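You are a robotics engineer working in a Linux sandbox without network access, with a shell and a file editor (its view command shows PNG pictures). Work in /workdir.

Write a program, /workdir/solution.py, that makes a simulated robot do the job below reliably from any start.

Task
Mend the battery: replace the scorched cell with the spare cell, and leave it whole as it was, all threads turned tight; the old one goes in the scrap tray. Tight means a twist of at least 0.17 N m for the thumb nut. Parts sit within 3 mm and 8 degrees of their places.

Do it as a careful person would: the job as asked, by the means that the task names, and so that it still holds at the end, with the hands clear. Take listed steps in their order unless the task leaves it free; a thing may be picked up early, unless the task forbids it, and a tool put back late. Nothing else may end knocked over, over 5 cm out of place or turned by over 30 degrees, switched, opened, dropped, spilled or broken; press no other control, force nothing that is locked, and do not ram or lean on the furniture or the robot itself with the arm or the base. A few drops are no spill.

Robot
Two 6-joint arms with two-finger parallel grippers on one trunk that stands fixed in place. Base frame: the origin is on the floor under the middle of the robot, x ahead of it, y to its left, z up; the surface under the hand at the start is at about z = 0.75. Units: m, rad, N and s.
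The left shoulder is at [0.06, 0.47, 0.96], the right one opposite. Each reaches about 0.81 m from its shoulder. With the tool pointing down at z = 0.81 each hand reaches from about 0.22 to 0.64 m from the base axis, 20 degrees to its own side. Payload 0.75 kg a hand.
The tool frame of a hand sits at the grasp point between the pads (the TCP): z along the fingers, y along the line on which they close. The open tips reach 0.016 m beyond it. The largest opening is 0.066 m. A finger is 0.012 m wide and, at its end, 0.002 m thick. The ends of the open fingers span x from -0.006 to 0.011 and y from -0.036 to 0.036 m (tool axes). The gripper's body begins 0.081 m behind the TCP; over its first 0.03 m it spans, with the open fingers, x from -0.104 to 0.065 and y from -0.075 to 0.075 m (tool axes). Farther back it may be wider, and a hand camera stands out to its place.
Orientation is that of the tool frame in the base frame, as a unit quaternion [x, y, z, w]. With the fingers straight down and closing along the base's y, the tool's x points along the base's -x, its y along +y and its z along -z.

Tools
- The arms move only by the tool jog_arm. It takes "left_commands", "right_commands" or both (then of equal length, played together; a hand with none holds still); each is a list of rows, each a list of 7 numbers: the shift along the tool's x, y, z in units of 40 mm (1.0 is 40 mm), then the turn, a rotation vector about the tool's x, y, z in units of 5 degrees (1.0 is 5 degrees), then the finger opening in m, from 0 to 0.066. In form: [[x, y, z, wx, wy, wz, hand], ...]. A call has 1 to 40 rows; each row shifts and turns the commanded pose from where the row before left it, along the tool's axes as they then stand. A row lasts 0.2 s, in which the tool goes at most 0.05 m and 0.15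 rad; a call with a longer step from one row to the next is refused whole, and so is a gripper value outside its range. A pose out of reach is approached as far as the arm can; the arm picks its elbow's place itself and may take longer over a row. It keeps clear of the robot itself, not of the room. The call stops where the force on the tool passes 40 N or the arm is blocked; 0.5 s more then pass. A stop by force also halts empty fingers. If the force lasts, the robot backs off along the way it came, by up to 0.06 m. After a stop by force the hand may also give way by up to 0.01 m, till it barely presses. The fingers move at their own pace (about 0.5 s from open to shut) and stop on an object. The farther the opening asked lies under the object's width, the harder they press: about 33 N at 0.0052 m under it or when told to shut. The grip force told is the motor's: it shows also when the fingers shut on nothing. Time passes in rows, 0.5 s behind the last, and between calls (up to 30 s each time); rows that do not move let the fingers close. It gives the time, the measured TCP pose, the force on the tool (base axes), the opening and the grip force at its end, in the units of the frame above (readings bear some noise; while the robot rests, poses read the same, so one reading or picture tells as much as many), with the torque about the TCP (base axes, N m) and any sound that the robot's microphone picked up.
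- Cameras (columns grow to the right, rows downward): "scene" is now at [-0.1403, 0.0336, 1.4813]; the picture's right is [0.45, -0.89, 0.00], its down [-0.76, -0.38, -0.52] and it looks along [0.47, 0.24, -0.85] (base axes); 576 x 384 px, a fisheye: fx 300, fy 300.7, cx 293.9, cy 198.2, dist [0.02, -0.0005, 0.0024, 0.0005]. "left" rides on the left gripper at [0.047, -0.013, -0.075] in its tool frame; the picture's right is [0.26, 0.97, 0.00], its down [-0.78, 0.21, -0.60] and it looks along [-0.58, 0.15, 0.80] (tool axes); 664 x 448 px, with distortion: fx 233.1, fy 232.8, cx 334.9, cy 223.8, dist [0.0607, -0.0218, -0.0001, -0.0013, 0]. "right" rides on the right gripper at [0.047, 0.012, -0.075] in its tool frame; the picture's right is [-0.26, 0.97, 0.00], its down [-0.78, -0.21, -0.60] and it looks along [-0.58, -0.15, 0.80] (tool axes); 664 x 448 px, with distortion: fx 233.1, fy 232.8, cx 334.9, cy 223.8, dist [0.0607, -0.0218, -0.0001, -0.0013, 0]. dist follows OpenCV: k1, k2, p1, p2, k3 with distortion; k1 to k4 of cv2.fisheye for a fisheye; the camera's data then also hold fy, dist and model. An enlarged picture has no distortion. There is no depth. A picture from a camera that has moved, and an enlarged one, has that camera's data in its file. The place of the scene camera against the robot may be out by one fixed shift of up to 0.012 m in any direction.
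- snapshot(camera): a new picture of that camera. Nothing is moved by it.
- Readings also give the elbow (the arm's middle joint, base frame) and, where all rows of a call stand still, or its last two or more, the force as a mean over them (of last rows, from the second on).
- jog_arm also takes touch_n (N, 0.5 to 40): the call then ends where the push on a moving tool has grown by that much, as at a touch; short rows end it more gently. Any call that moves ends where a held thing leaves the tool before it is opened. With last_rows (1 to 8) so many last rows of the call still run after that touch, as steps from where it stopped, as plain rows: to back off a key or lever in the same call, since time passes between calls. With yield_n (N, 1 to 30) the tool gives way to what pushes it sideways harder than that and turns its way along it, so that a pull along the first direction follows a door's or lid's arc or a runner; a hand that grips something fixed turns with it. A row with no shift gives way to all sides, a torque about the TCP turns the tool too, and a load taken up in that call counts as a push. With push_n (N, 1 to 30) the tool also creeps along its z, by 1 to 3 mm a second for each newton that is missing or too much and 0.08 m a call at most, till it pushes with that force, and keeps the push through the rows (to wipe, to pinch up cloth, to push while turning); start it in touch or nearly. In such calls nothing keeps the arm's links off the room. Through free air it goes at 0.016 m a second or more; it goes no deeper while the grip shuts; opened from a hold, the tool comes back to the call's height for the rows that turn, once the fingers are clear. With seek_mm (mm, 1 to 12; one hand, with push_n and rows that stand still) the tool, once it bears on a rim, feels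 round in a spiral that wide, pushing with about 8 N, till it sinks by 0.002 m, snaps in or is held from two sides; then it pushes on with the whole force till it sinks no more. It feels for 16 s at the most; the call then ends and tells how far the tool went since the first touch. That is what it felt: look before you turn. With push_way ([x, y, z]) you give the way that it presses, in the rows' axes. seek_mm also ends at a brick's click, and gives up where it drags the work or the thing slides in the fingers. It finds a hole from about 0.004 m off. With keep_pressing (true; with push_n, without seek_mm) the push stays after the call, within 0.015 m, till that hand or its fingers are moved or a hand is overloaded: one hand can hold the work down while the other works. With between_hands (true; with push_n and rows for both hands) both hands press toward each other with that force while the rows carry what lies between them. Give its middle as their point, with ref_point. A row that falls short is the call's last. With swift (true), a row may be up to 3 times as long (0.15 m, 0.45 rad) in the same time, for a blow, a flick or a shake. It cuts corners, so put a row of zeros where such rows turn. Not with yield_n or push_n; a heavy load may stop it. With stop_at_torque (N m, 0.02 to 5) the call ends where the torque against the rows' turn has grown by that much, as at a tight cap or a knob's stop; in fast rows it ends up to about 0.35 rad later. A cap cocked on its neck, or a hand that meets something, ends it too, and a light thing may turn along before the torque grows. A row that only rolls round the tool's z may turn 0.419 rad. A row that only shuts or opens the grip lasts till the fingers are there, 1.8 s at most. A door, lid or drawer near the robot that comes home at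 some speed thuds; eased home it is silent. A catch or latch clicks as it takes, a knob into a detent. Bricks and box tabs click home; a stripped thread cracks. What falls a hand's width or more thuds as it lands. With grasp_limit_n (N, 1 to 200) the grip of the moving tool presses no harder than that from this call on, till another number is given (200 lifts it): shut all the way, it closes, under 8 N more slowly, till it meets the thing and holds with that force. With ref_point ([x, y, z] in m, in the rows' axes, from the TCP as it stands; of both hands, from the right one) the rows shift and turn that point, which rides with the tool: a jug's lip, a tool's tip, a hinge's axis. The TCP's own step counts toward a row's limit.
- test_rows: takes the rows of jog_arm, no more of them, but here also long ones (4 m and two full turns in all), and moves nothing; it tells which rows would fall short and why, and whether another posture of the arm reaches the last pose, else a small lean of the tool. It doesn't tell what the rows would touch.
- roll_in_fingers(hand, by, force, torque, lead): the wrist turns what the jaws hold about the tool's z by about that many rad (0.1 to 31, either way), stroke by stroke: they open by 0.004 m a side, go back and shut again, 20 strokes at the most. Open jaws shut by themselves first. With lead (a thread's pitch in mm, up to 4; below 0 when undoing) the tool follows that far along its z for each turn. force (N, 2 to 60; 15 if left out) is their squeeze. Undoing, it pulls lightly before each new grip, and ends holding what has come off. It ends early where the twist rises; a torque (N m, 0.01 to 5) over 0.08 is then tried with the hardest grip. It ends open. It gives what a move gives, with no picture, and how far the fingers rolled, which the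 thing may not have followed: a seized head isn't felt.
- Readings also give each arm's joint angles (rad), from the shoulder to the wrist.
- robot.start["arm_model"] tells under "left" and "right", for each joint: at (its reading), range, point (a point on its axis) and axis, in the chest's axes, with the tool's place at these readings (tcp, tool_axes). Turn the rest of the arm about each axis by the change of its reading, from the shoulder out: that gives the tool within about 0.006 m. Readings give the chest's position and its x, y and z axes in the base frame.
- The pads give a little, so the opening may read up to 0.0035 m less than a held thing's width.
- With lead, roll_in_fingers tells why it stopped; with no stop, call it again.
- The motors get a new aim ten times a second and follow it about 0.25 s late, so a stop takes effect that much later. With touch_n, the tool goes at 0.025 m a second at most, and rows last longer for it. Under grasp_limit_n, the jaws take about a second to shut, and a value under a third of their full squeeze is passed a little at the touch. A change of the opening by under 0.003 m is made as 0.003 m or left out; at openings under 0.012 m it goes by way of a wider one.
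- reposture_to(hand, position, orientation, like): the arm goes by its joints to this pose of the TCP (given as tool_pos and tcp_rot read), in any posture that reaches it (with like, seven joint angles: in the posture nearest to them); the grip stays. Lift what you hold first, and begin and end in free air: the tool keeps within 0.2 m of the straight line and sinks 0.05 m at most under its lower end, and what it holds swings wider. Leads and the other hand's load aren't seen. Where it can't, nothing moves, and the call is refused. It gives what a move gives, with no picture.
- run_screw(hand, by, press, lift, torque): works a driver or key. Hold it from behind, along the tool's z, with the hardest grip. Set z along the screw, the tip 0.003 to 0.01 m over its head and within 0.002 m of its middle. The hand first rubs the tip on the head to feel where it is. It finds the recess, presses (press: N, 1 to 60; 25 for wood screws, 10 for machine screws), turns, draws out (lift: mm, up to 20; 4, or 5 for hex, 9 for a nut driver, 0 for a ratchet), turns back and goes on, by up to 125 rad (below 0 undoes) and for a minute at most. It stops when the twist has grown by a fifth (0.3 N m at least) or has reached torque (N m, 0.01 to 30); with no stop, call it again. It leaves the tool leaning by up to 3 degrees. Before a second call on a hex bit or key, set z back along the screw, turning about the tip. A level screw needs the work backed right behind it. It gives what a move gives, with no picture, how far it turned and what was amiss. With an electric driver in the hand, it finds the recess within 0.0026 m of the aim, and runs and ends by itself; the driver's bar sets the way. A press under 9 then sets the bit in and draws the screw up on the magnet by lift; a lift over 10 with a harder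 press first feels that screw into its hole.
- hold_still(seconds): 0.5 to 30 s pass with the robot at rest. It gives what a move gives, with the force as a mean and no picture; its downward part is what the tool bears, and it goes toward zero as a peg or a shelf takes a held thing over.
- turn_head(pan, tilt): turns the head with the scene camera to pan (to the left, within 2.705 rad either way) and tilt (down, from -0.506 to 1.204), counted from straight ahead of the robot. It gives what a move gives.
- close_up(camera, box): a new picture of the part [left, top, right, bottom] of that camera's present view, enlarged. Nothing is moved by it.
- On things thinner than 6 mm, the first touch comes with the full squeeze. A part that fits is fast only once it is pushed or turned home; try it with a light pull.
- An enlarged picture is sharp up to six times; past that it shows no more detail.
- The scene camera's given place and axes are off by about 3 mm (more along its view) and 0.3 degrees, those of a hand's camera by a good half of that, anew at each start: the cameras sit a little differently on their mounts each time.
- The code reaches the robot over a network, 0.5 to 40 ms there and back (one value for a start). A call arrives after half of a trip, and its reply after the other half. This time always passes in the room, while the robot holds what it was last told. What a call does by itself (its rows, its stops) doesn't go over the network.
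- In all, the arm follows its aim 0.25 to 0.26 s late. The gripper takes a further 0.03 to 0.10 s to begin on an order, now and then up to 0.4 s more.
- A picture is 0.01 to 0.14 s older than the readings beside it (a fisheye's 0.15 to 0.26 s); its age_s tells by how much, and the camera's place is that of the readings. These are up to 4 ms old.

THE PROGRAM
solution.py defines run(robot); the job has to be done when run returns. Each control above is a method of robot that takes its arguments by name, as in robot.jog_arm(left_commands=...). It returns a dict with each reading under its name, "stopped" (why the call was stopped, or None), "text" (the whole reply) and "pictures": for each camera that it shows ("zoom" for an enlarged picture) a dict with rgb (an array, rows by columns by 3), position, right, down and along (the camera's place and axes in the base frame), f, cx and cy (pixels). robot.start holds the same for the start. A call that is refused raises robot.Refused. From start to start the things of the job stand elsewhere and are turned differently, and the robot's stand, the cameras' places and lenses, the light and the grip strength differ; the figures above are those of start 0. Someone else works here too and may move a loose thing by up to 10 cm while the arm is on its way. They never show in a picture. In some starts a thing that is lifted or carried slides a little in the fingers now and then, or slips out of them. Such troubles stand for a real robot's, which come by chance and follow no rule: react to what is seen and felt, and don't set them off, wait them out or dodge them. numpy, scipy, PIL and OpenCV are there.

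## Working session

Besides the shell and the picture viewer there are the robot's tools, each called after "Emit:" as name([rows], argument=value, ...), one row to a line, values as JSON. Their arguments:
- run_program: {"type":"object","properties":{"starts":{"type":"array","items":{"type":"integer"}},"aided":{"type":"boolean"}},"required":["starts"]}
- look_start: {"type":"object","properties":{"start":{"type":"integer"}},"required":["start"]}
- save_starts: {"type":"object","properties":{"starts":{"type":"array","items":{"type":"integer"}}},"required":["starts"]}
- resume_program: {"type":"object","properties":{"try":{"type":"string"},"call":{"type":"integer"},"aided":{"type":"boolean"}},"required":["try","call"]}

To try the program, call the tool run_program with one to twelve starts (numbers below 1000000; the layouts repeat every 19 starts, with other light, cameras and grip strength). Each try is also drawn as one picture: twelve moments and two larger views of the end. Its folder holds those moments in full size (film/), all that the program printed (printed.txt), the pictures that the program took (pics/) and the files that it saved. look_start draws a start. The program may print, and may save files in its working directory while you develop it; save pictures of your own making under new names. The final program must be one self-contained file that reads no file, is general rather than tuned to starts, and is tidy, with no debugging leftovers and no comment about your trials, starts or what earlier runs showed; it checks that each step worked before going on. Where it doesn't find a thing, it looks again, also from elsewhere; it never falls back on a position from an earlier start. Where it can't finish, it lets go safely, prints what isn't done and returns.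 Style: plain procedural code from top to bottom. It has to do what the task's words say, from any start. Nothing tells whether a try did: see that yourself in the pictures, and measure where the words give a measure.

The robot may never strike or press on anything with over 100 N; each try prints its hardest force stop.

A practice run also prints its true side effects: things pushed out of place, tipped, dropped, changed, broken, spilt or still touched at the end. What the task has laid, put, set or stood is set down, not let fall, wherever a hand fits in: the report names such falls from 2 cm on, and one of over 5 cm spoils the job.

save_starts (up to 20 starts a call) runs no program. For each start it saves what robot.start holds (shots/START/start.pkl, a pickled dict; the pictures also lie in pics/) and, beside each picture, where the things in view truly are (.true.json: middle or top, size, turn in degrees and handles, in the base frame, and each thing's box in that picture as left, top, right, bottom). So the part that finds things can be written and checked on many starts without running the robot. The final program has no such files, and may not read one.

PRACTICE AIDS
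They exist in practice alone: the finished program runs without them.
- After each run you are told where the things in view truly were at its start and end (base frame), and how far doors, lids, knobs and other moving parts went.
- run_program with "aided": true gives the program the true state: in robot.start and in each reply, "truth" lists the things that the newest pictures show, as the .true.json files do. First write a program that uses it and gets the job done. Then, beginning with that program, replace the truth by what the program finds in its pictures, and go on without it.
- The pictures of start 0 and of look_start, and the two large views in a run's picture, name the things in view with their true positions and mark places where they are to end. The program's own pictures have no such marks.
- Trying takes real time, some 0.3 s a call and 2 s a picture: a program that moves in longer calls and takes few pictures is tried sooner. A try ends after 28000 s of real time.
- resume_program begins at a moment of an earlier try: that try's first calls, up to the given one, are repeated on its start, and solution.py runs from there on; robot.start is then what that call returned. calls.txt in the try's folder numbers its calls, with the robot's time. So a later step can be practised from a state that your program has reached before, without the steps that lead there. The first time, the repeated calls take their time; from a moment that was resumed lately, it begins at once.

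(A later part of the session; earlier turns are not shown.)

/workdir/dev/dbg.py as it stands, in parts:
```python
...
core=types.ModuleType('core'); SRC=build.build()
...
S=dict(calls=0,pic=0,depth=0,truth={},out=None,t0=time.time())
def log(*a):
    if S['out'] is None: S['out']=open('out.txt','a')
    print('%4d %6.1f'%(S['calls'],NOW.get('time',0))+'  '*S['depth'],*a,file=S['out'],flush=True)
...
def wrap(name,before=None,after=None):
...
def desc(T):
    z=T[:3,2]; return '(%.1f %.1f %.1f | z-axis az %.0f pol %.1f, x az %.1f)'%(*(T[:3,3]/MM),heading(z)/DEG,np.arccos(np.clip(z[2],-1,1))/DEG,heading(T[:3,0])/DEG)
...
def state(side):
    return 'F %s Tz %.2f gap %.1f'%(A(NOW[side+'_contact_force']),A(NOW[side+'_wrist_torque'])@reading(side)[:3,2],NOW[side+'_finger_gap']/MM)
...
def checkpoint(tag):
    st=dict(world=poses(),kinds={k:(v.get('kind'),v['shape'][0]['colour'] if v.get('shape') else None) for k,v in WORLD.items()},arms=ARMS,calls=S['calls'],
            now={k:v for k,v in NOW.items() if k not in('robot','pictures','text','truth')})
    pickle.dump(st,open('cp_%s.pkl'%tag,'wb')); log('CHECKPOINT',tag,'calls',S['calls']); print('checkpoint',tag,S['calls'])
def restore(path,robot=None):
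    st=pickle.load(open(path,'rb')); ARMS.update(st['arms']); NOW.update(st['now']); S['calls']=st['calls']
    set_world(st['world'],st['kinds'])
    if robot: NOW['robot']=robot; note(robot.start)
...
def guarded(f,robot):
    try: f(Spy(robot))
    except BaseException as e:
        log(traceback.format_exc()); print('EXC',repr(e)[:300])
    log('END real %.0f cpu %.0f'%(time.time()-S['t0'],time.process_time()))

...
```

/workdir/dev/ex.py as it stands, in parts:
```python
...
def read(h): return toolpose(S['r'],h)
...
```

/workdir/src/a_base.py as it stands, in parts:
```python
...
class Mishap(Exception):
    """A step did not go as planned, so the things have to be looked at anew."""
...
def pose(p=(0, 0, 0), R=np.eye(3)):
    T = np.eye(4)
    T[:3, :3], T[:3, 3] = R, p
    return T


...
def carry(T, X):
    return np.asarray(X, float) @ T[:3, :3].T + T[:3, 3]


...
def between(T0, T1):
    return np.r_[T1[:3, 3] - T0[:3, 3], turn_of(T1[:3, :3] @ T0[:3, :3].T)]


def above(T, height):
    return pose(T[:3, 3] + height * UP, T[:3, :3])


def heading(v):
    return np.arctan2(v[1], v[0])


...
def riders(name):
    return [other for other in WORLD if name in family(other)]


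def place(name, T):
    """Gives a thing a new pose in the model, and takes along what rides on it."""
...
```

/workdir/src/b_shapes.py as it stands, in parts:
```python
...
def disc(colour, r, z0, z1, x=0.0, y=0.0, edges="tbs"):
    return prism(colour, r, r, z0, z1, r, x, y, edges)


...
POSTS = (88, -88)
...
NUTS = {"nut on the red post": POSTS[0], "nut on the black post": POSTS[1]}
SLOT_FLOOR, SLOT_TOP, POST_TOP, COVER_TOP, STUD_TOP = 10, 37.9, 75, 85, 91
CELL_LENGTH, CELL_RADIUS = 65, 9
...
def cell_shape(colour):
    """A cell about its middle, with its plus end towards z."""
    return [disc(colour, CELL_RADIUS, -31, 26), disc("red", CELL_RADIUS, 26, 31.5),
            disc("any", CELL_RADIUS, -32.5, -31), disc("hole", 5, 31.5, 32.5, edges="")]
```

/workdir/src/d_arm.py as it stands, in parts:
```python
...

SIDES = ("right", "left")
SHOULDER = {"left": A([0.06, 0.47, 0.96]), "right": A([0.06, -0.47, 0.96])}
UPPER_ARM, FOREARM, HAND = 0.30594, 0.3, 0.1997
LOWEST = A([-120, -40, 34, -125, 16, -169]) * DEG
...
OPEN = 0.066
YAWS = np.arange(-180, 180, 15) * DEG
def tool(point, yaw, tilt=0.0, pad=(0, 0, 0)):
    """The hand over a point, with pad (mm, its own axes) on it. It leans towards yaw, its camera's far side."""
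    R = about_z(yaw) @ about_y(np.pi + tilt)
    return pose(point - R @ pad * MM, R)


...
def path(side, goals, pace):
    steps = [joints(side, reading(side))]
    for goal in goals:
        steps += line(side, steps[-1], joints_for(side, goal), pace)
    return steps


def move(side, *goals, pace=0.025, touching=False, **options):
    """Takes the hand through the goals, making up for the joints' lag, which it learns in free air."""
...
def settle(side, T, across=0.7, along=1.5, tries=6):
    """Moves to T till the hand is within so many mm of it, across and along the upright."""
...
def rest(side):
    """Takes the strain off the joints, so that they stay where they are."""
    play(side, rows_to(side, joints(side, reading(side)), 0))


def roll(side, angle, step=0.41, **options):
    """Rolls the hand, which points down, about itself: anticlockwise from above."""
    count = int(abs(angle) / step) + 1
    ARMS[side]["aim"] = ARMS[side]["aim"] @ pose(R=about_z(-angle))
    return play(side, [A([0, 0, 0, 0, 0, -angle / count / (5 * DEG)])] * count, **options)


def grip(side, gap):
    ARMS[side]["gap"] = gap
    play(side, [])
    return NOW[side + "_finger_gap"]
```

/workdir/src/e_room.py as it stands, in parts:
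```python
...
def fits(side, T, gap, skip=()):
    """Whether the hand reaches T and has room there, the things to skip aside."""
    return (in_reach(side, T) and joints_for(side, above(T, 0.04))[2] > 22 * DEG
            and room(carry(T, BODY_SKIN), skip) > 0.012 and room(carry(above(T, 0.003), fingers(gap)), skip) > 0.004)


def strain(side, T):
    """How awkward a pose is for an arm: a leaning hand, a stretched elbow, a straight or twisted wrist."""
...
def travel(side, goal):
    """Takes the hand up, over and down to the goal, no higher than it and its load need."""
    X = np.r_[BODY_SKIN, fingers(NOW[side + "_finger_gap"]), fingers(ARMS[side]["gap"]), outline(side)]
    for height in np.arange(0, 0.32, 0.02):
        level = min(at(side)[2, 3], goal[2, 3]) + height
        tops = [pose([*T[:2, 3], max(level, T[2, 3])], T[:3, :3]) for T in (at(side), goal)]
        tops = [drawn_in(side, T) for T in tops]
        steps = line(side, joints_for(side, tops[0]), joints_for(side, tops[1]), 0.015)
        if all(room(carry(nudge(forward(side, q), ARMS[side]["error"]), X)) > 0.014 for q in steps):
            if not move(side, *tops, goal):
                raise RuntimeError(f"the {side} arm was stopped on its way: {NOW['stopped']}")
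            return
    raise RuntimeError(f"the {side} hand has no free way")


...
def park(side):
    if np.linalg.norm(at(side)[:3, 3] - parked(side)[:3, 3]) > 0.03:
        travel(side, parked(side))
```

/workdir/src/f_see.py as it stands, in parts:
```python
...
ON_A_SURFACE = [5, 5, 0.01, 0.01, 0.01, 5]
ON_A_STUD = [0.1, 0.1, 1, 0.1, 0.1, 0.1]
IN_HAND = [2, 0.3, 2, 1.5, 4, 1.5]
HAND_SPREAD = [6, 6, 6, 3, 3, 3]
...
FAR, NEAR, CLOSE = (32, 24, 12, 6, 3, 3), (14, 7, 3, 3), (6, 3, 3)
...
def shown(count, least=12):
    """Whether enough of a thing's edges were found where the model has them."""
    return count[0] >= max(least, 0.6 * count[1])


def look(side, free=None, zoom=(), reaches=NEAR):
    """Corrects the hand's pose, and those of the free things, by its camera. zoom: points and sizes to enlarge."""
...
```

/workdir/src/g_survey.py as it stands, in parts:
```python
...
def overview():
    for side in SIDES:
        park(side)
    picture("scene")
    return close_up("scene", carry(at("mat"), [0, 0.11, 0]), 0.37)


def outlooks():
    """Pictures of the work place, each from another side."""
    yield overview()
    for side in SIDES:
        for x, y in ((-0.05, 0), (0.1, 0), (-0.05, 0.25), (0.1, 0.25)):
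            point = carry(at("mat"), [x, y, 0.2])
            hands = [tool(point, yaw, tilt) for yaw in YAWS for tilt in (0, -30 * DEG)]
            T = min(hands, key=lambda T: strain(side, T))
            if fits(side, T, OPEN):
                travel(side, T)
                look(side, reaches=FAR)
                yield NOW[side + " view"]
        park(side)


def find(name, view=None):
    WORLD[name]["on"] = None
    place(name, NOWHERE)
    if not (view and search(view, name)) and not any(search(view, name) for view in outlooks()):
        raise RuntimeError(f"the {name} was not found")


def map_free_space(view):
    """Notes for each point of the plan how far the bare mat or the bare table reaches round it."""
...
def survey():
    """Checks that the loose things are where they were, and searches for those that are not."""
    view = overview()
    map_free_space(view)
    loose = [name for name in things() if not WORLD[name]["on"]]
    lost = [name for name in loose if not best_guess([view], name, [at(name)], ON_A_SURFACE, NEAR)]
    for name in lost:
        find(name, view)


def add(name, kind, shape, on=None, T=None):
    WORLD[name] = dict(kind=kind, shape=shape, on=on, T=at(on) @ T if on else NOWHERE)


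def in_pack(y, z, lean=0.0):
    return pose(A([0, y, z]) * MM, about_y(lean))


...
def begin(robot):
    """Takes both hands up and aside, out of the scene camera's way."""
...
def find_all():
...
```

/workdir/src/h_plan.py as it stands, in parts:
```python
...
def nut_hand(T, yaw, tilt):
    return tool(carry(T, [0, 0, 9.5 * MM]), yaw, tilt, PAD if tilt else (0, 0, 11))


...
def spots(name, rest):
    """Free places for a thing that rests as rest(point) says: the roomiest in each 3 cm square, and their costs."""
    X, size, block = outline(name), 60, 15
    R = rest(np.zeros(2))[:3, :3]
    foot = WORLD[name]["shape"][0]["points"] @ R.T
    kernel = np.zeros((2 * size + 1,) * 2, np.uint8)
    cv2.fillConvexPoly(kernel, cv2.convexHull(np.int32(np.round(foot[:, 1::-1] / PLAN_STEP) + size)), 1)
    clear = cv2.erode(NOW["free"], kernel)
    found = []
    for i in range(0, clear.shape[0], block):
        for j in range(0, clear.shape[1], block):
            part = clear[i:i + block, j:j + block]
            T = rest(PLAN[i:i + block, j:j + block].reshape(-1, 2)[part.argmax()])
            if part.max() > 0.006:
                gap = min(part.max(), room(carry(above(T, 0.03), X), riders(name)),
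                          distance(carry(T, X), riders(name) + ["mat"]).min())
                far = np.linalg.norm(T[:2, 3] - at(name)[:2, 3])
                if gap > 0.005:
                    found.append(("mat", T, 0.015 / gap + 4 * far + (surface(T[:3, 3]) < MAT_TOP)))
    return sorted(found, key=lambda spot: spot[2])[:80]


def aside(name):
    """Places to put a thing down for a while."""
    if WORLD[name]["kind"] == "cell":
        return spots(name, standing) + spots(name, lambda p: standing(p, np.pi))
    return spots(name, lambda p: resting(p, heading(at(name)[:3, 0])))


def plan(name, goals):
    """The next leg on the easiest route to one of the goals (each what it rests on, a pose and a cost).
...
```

View /workdir/pics/m.png

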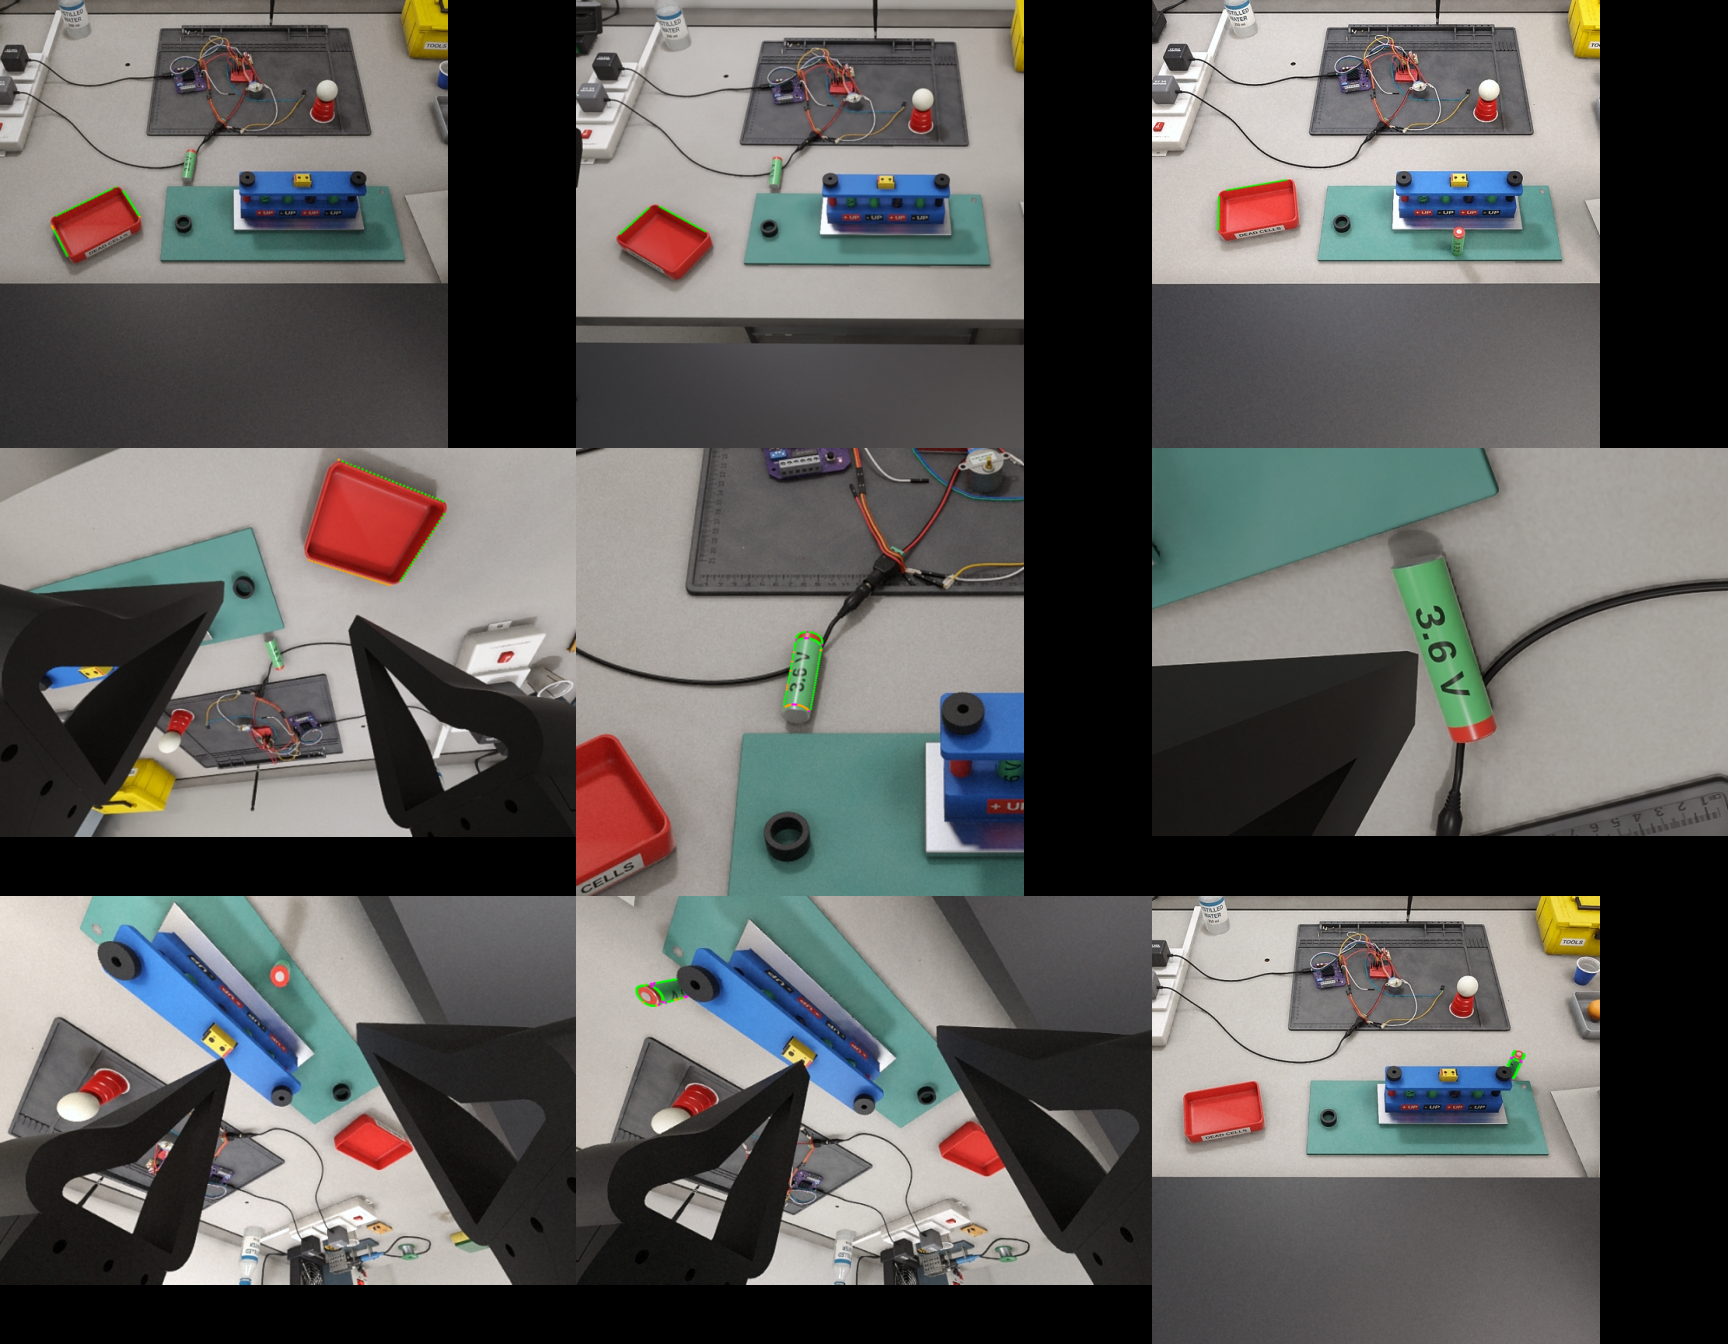

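```bash
cd /workdir; python3 - <<'E'
p='src/b_shapes.py'; s=open(p).read()
s=s.replace('disc(colour, CELL_RADIUS, -31, 26), disc("red", CELL_RADIUS, 26, 31.5),','disc(colour, CELL_RADIUS, -32.4, 26.2), disc("red", CELL_RADIUS, 26.2, 31.7),')
s=s.replace('disc("any", CELL_RADIUS, -32.5, -31), disc("hole", 5, 31.5, 32.5, edges="")]','disc("any", 8.5, -32.5, -32.4, edges=""), disc("hole", 5, 31.7, 32.5, edges="")]')
open(p,'w').write(s)
p='src/f_see.py'; s=open(p).read()
s=s.replace('ON_A_STUD = [0.1, 0.1, 1, 0.1, 0.1, 0.1]\n','IN_THE_PACK = [0.3, 0.3, 1, 0.3, 0.3, 0.3]\n')
open(p,'w').write(s)
p='src/e_room.py'; s=open(p).read()
s=s.replace("> 0.014 for q in steps","> 0.018 for q in steps").replace("if not move(side, *tops, goal):","if not move(side, tops[0], tops[0], tops[1], tops[1], goal):")
s=s.replace('''raise RuntimeError(f"the {side} arm was stopped on its way: {NOW['stopped']}")''','''raise Mishap(f"the {side} arm was stopped on its way: {NOW['stopped']}")''')
open(p,'w').write(s)
p='src/g_survey.py'; s=open(p).read()
a=s.index('def outlooks():'); b=s.index('def find(')
s=s[:a]+'''def look_over(side, x, y):
    """Looks down from high over a point of the mat, if that hand gets there."""
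    point = carry(at("mat"), [x, y, 0.2])
    T = min((tool(point, yaw, tilt) for yaw in YAWS for tilt in (0, -30 * DEG)), key=lambda T: strain(side, T))
    if not fits(side, T, OPEN):
        return False
    park(OTHER[side])
    travel(side, T)
    return shown(look(side, reaches=FAR)["mat"])


def outlooks():
    """Pictures of the work place, each from another side."""
    yield overview()
    for side in SIDES:
        for x, y in ((-0.05, 0), (0.1, 0), (-0.05, 0.25), (0.1, 0.25)):
            if not riders(side)[1:] and look_over(side, x, y):
                yield NOW[side + " view"]


'''+s[b:]
s=s.replace('''        find(name, view)
    map_free_space(view)
''','''        find(name, view)
    map_free_space(view)
    for side, y in (("left", 0.12), ("right", -0.03)):
        if not any(look_over(side, x, y) for x in (-0.05, -0.1, 0.0)):
            raise RuntimeError(f"the {side} hand's camera does not find the mat")
''')
open(p,'w').write(s)
p='src/d_arm.py'; s=open(p).read()
s=s.replace('SIDES = ("right", "left")\n','SIDES = ("right", "left")\nOTHER = {"right": "left", "left": "right"}\n')
open(p,'w').write(s)
E
cat > src/i_handle.py <<'E'
# ---------------------------------------------------------------- taking and setting down

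# How deep each kind of thing goes into its seat in the pack.
DEPTH = {"nut": 0.002, "lid": (STUD_TOP - POST_TOP) * MM, "cell": (SLOT_TOP - SLOT_FLOOR) * MM}


def spread(name):
    on = WORLD[name]["on"]
    return IN_HAND if on in SIDES else IN_THE_PACK if on else ON_A_SURFACE


def check(side, name, reaches=NEAR, zoom=(), also=()):
    """Measures a thing and the hand anew by the hand's camera; zoom gives heights over the thing to enlarge."""
    free = {other: spread(other) for other in ("holder", *also, name) if other != "mat"}
    ends = [(carry(at(name), [0, y * MM, 0]), 0.025) for y in POSTS] if name == "board" and zoom else []
    tally = look(side, free, ends + [(at(name)[:3, 3] + height * UP, 0.025) for height in zoom], reaches)
    if not shown(np.sum([tally[other] for other in riders(name)], 0)):
        raise Mishap(f"the {name} is not where it was thought to be")
    for other in also:
        if tally[other][1] > 30 and not shown(tally[other]):
            raise Mishap(f"the {other} is not where it was thought to be")


def reach(side, name, hold):
    """Brings the open fingers round a thing; hold is the hand's pose on it."""
    park(OTHER[side])
    ARMS[side]["gap"] = OPEN
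    travel(side, above(at(name) @ hold, 0.04))
    check(side, name, FAR)
    ARMS[side]["gap"] = OPENING[WORLD[name]["kind"]]
    for _ in range(3):
        move(side, above(at(name) @ hold, 0.035))
        check(side, name, zoom=[0])
        if np.linalg.norm(between(at(side), at(name) @ hold)[:2]) < 0.003:
            break
    move(side, above(at(name) @ hold, 0.03), at(name) @ hold, pace=0.008)
    check(side, name, CLOSE, zoom=[0])
    settle(side, at(name) @ hold)
    rest(side)


def holding(side, name):
    return ARMS[side]["gap"] == 0 and -0.004 < NOW[side + "_finger_gap"] - WIDTH[WORLD[name]["kind"]] < 0.002


def grasp(side, name):
    grip(side, 0)
    if not holding(side, name):
        raise Mishap(f"the {side} hand did not get hold of the {name}")


def lift(side, name):
    WORLD[name]["on"] = side
    move(side, above(at(side), 0.04), pace=0.008, touching=True)
    if not holding(side, name):
        raise Mishap(f"the {name} slipped out")
    check(side, name, zoom=[0])


def set_down(side, name, base, seat):
    """Lowers a held thing till it rests; seat is its pose there, seen from the base."""
    def hand(height):
        return above(at(base) @ seat, height) @ inv(at(name)) @ at(side)

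    depth = DEPTH[WORLD[name]["kind"]] if base == "holder" else 0
    travel(side, hand(depth + 0.025))
    check(side, name, also=[base])
    for _ in range(4):
        settle(side, hand(depth + 0.005), across=0.6 if depth else 2)
        check(side, name, CLOSE, zoom=[0], also=[base])
        if np.linalg.norm(between(at(name), at(base) @ seat)[:2]) < (0.8 if depth else 3) * MM:
            break
    move(side, hand(-0.002), pace=0.005, touching=True)
    check(side, name, CLOSE, zoom=[0], also=[base])


def release(side, name, base, seat):
    grip(side, OPENING[WORLD[name]["kind"]])
    WORLD[name]["on"] = base if base == "holder" else None
    place(name, at(base) @ seat)
    move(side, above(at(side), 0.04), pace=0.01)
    check(side, name, zoom=[0])


def bring(name, goals):
    """Moves a thing to one of its goals, from hand to hand by way of the mat where it must."""
    for _ in range(4):
        side, hold, base, T, last = plan(name, goals())
        seat = inv(at(base)) @ T
        reach(side, name, hold)
        grasp(side, name)
        lift(side, name)
        set_down(side, name, base, seat)
        release(side, name, base, seat)
        if last:
            return


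E
cat > src/j_nuts.py <<'E'
# ---------------------------------------------------------------- turning the nuts

THREAD_TURNS, PITCH = 5.2, 1 * MM


def turning_room(name):
    """The side, the lean of its hand and the range of yaws with which a nut is best turned."""
    options = []
    for side in SIDES:
        yaws = heading(at(name)[:3, 3] - SHOULDER[side]) + np.arange(-162, 163, 6) * DEG
        for tilt in np.arange(0, -36, -5) * DEG:
            free = [fits(side, nut_hand(at(name), yaw, tilt), OPENING["nut"], [name]) for yaw in yaws]
            steps = np.diff(np.r_[0, free, 0])
            for first, end in zip(np.flatnonzero(steps > 0), np.flatnonzero(steps < 0)):
                options.append((yaws[end - 1] - yaws[first] + 2 * tilt, side, tilt, yaws[first], yaws[end - 1]))
    if not options or max(options)[0] < 0:
        raise RuntimeError(f"no hand has room to turn the {name}")
    return max(options)[1:]


def sweep(side, name, tilt, first, last, step=0.41, **options):
    """Takes the hand round the nut from one yaw to another. Tells whether it got there."""
    if not tilt:
        return roll(side, last - first, step, **options)
    yaws = np.linspace(first, last, int(abs(last - first) / min(step, 0.11)) + 2)[1:]
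    return move(side, *[nut_hand(at(name), yaw, tilt) for yaw in yaws], touching=ARMS[side]["gap"] == 0, **options)


def nut_height(name):
    return carry(inv(at("holder")), at(name)[:3, 3])[2] - COVER_TOP * MM


def set_nut_height(name, height):
    place(name, at("holder") @ in_pack(NUTS[name], COVER_TOP + height / MM))


def take_anew(side, name, tilt, first, last):
    """Lets go of the nut, goes back round it and grips it again."""
    grip(side, OPENING["nut"])
    sweep(side, name, tilt, first, last)
    check(side, name, CLOSE, zoom=[0])
    T = nut_hand(at(name), last, tilt)
    if tilt or np.abs(between(at(side), T)[:3]).max() > 1.5 * MM:
        settle(side, T, across=1)
        rest(side)
    grasp(side, name)


def unscrew(name):
    """Turns a nut off its thread and ends holding it."""
    side, tilt, low, high = turning_room(name)
    reach(side, name, inv(at(name)) @ nut_hand(at(name), low, tilt))
    grasp(side, name)
    turns = nut_height(name) / PITCH
    while True:
        sweep(side, name, tilt, low, high)
        turns += (high - low) / (2 * np.pi)
        set_nut_height(name, min(nut_height(name) + (high - low) / (2 * np.pi) * PITCH, 5 * MM))
        if turns > THREAD_TURNS + 0.4:
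            return side
        take_anew(side, name, tilt, high, low)


E
cat >> dev/dbg.py <<'E'
wrap('sweep',None,lambda r,c,side,name,tilt,a,b,*x,**k: log('sweep %.0f %.0f -> %.0f'%(tilt/DEG,a/DEG,b/DEG),'miss',between(core.nut_hand(at(name),b,tilt),at(side))/U,state(side),'h %.1f'%(core.nut_height(name)/MM),'pack',desc(at('holder')),k or ''))
wrap('turning_room',None,lambda r,c,name: log('ROOM',name,r[0],A(r[1:])/DEG))
E
cat > solution.py <<'E'
import sys; sys.path.insert(0,'/workdir/dev')
from dbg import *
import dbg
def job(robot):
    core.begin(robot); core.find_all(); checkpoint('found')
    for k,name in enumerate(NUTS):
        side=core.unscrew(name); checkpoint('loose%d'%k)
        grip(side,0.04); move(side,above(at(side),0.04))
        core.bring(name,lambda:core.aside(name)); checkpoint('nut%d'%k)
        if k==0: return
def run(robot): guarded(job,robot)
E
python3 - <<'E'
import sys; sys.path.insert(0,'dev')
from dbg import *; import lib, dbg
dbg.S['out']=sys.stdout
restore('runs/014_start1/cp_found.pkl'); NOW['free']=NOW['free']
for a in ARMS.values(): a['error']*=0
T0=at('holder').copy()
for x,y in ((.35,-.06),(.4,-.11),(.45,-.06),(.45,-.11),(.5,-.11),(.4,-.21),(.45,-.01),(.45,-.16),(.4,-.01)):
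    d=pose([x,y,.756])@inv(at('holder'))
    for n in ('holder','mat','surroundings','tray','spare cell'): place(n,d@at(n))
    print(x,y)
    for n in NUTS: core.turning_room(n)
restore('runs/014_start1/cp_found.pkl')
for n in NUTS: core.plan(n,core.aside(n))
core.plan('board',core.aside('board'))
E
```

```text
0.35 -0.06
  11   12.4 ROOM nut on the red post left [   0.   -218.73  105.27]
  11   12.4 ROOM nut on the black post right [  0.   -36.01 209.99]
0.4 -0.11
  11   12.4 ROOM nut on the red post right [   0.  -109.2  214.8]
  11   12.4 ROOM nut on the black post right [  0.   -33.34 200.66]
0.45 -0.06
  11   12.4 ROOM nut on the red post left [ -20.   -120.58   23.42]
  11   12.4 ROOM nut on the black post right [  0.   -32.46 201.54]
0.45 -0.11
  11   12.4 ROOM nut on the red post right [-25.   -23.04 120.96]
  11   12.4 ROOM nut on the black post right [  0.   -31.11 196.89]
0.5 -0.11
  11   12.4 ROOM nut on the red post right [-30.    -8.48  99.52]
  11   12.4 ROOM nut on the black post right [  0.   -34.28 193.72]
0.4 -0.21
  11   12.4 ROOM nut on the red post right [   0.   -116.33  207.67]
  11   12.4 ROOM nut on the black post right [  0.   -33.17 188.83]
0.45 -0.01
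  11   12.4 ROOM nut on the red post left [   0.   -207.15  116.85]
  11   12.4 ROOM nut on the black post right [  0.   -34.35 205.65]
0.45 -0.16
  11   12.4 ROOM nut on the red post right [   0.   -116.42  207.58]
  11   12.4 ROOM nut on the black post right [  0.   -30.35 191.65]
0.4 -0.01
  11   12.4 ROOM nut on the red post left [   0.   -211.06  112.94]
  11   12.4 ROOM nut on the black post right [  0.   -30.43 209.57]
  11   12.4 PLAN nut on the red post 80 left from (342.2 29.0 861.5 yaw -60 lean -0 q [-57  51  57   0  72   3]) to mat (354.0 94.0 776.5 yaw -60 lean -0 q [-52  51  76   0  54   8]) True cpu 3.8
  11   12.4 PLAN nut on the black post 80 right from (342.0 -147.0 861.5 yaw 45 lean -0 q [49 35 86  0 59  5]) to mat (224.0 -160.0 770.5 yaw 60 lean -0 q [ 62  35 108   0  36   4]) True cpu 4.5
  11   12.4 PLAN board 14 right from (344.6 -59.0 860.5 yaw -0 lean -0 q [55 47 64  0 68 57]) to mat (474.5 -100.0 779.5 yaw -0 lean -0 q [42 66 45  0 68 44]) True cpu 0.2
```

```bash
cd /workdir; sed -i 's/(surface(T\[:3, 3\]) < MAT_TOP)/(surface(T[:3, 3]) < MAT_TOP - MM)/' src/h_plan.py
```

```text
(no output)
```

Emit:
run_program(starts=[1,10,17])

```text
start 1: the program ran to its end; ended at 134 s after 92 calls; force stops 0; side effects: bp nut0 is still touched; picture: runs/015_start1/film.png
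truly, at the start (base frame, m): spare cell middle [0.27, -0.058, 0.788], turned -102.0 degrees; contact board middle [0.35, -0.06, 0.842], turned -90.0 degrees; pack cover middle [0.35, -0.06, 0.837], turned -90.0 degrees; thumb nut middle [0.35, 0.028, 0.848], turned -90.0 degrees; thumb nut middle [0.35, -0.148, 0.848], turned -90.0 degrees; scrap top [0.348, 0.28, 0.754], turned -78.0 degrees; scrap tray middle [0.348, 0.28, 0.764], turned -78.0 degrees; repair board middle [0.33, -0.03, 0.76], turned -90.0 degrees; battery pack holder middle [0.35, -0.06, 0.801], turned -90.0 degrees; barrel power plug middle [0.52, 0.097, 0.761], turned -124.0 degrees; barrel power jack middle [0.546, 0.079, 0.76], turned -124.0 degrees; taped wire joint middle [0.541, 0.046, 0.755], turned -104.0 degrees; motor power cord middle [0.513, 0.292, 0.758]; red spare wire middle [0.58, 0.084, 0.759]; orange extension wire middle [0.584, 0.083, 0.76]; brown extension wire middle [0.585, 0.081, 0.76]
truly, at the end (base frame, m): spare cell middle [0.27, -0.058, 0.788], turned -102.0 degrees; contact board middle [0.35, -0.06, 0.842], turned -90.0 degrees; pack cover middle [0.35, -0.06, 0.837], turned -90.0 degrees; thumb nut middle [0.36, 0.093, 0.763], turned 9.0 degrees; thumb nut middle [0.35, -0.148, 0.848], turned -90.0 degrees; scrap top [0.348, 0.28, 0.754], turned -78.0 degrees; repair board middle [0.33, -0.03, 0.76], turned -90.0 degrees; battery pack holder middle [0.35, -0.06, 0.801], turned -90.0 degrees; barrel power plug middle [0.52, 0.097, 0.761], turned -124.0 degrees; scrap tray middle [0.348, 0.28, 0.764], turned -78.0 degrees; barrel power jack middle [0.546, 0.079, 0.76], turned -124.0 degrees; taped wire joint middle [0.541, 0.046, 0.755], turned -104.0 degrees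; motor power cord middle [0.513, 0.292, 0.758]; white return wire middle [0.588, -0.022, 0.754]; yellow link wire middle [0.581, -0.044, 0.755]; stepper motor middle [0.648, 0.005, 0.762], turned -70.0 degrees
truly, parts that move: bench power switch turns from -10 (shut) to 10 (open) degrees: 10 at the start, 10 to 10 on the way, 10 at the end
checkpoint found 12
checkpoint loose0 65
EXC Mishap('the nut on the red post is not where it was thought to be')

start 10: the program ran to its end; ended at 315 s after 141 calls; force stops 0; side effects: none; picture: runs/015_start10/film.png
truly, at the start (base frame, m): lithium cell middle [0.45, -0.053, 0.798], turned -90.0 degrees; lithium cell middle [0.45, -0.091, 0.798], turned -90.0 degrees; spare cell middle [0.464, 0.154, 0.759], turned 180.0 degrees; lithium cell middle [0.45, -0.167, 0.798], turned -90.0 degrees; contact board middle [0.45, -0.11, 0.842], turned -90.0 degrees; pack cover middle [0.45, -0.11, 0.837], turned -90.0 degrees; thumb nut middle [0.45, -0.022, 0.848], turned -90.0 degrees; thumb nut middle [0.45, -0.198, 0.848], turned -90.0 degrees; scorched cell middle [0.45, -0.129, 0.798], turned -90.0 degrees; scrap top [0.403, 0.262, 0.754], turned -96.0 degrees; scrap tray middle [0.403, 0.262, 0.764], turned -96.0 degrees; battery pack holder middle [0.45, -0.11, 0.801], turned -90.0 degrees; repair board middle [0.43, -0.08, 0.76], turned -90.0 degrees; motor power cord middle [0.613, 0.242, 0.758]; barrel power plug middle [0.62, 0.047, 0.761], turned -124.0 degrees
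truly, at the end (base frame, m): lithium cell middle [0.443, -0.048, 0.798], turned -88.0 degrees; lithium cell middle [0.444, -0.086, 0.798], turned -89.0 degrees; spare cell middle [0.464, 0.154, 0.759], turned -180.0 degrees; lithium cell middle [0.446, -0.162, 0.798], turned -88.0 degrees; contact board middle [0.445, -0.105, 0.842], turned -89.0 degrees; pack cover middle [0.445, -0.105, 0.837], turned -89.0 degrees; thumb nut middle [0.449, -0.011, 0.85], turned -20.0 degrees; thumb nut middle [0.447, -0.193, 0.848], turned -88.0 degrees; scorched cell middle [0.445, -0.124, 0.798], turned -89.0 degrees; scrap top [0.403, 0.262, 0.754], turned -96.0 degrees; battery pack holder middle [0.445, -0.105, 0.801], turned -89.0 degrees; repair board middle [0.432, -0.078, 0.76], turned -90.0 degrees; taped wire joint middle [0.641, -0.004, 0.755], turned -104.0 degrees; yellow link wire middle [0.681, -0.094, 0.755]; white return wire middle [0.688, -0.072, 0.754]; table tennis ball middle [0.687, -0.18, 0.816], turned -90.0 degrees
checkpoint found 19
EXC Mishap('the nut on the red post is not where it was thought to be')

start 17: the program ran to its end; ended at 71 s after 39 calls; force stops 0; side effects: none; picture: runs/015_start17/film.png
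truly, at the start (base frame, m): spare cell middle [0.39, 0.052, 0.782], turned -13.0 degrees; contact board middle [0.5, -0.11, 0.842], turned -90.0 degrees; pack cover middle [0.5, -0.11, 0.837], turned -90.0 degrees; thumb nut middle [0.5, -0.022, 0.848], turned -90.0 degrees; thumb nut middle [0.5, -0.198, 0.848], turned -90.0 degrees; scrap top [0.476, 0.214, 0.754], turned -79.0 degrees; battery pack leaflet middle [0.484, -0.579, 0.883], turned -91.0 degrees; scrap tray middle [0.476, 0.214, 0.764], turned -79.0 degrees; cleaning cloth middle [0.45, -0.918, 0.753], its own corners [[0.342, -0.827, 0.756], [0.357, -1.025, 0.754], [0.556, -1.009, 0.753], [0.541, -0.81, 0.753]], 100% lying open; repair board middle [0.48, -0.08, 0.76], turned -90.0 degrees; battery pack holder middle [0.5, -0.11, 0.801], turned -90.0 degrees; barrel power plug middle [0.67, 0.047, 0.761], turned -124.0 degrees; motor power cord middle [0.663, 0.242, 0.758]
truly, at the end (base frame, m): lithium cell middle [0.5, -0.053, 0.798], turned -90.0 degrees; lithium cell middle [0.5, -0.091, 0.798], turned -90.0 degrees; spare cell middle [0.39, 0.052, 0.782], turned -13.0 degrees; lithium cell middle [0.5, -0.167, 0.798], turned -90.0 degrees; contact board middle [0.5, -0.11, 0.842], turned -90.0 degrees; pack cover middle [0.5, -0.11, 0.837], turned -90.0 degrees; thumb nut middle [0.5, -0.022, 0.848], turned 124.0 degrees; thumb nut middle [0.5, -0.198, 0.848], turned -90.0 degrees; scorched cell middle [0.5, -0.129, 0.798], turned -90.0 degrees; scrap top [0.476, 0.214, 0.754], turned -79.0 degrees; repair board middle [0.48, -0.08, 0.76], turned -90.0 degrees; battery pack holder middle [0.5, -0.11, 0.801], turned -90.0 degrees; barrel power plug middle [0.67, 0.047, 0.761], turned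 -124.0 degrees; taped wire joint middle [0.691, -0.004, 0.755], turned -104.0 degrees; barrel power jack middle [0.696, 0.029, 0.76], turned -124.0 degrees; scrap tray middle [0.476, 0.214, 0.764], turned -79.0 degrees
checkpoint found 12
EXC Mishap('the nut on the red post is not where it was thought to be')
```

```bash
cd /workdir; cat > dev/lg.sh <<'E'
#!/bin/bash
# lg.sh run [width]
sed -e 's/nut on the /N/g; s/ post//g; s/  */ /g; s/\[ /[/g; s/ \]/]/g; s/| z-axis az [-0-9]* pol/pol/g' /workdir/runs/$1/out.txt | cut -c1-${2:-250}
E
chmod +x dev/lg.sh; dev/lg.sh 015_start1 260 | grep -v "grip\|File\|^ " | sed -n '5,200p'
```

```text
(no output)
```

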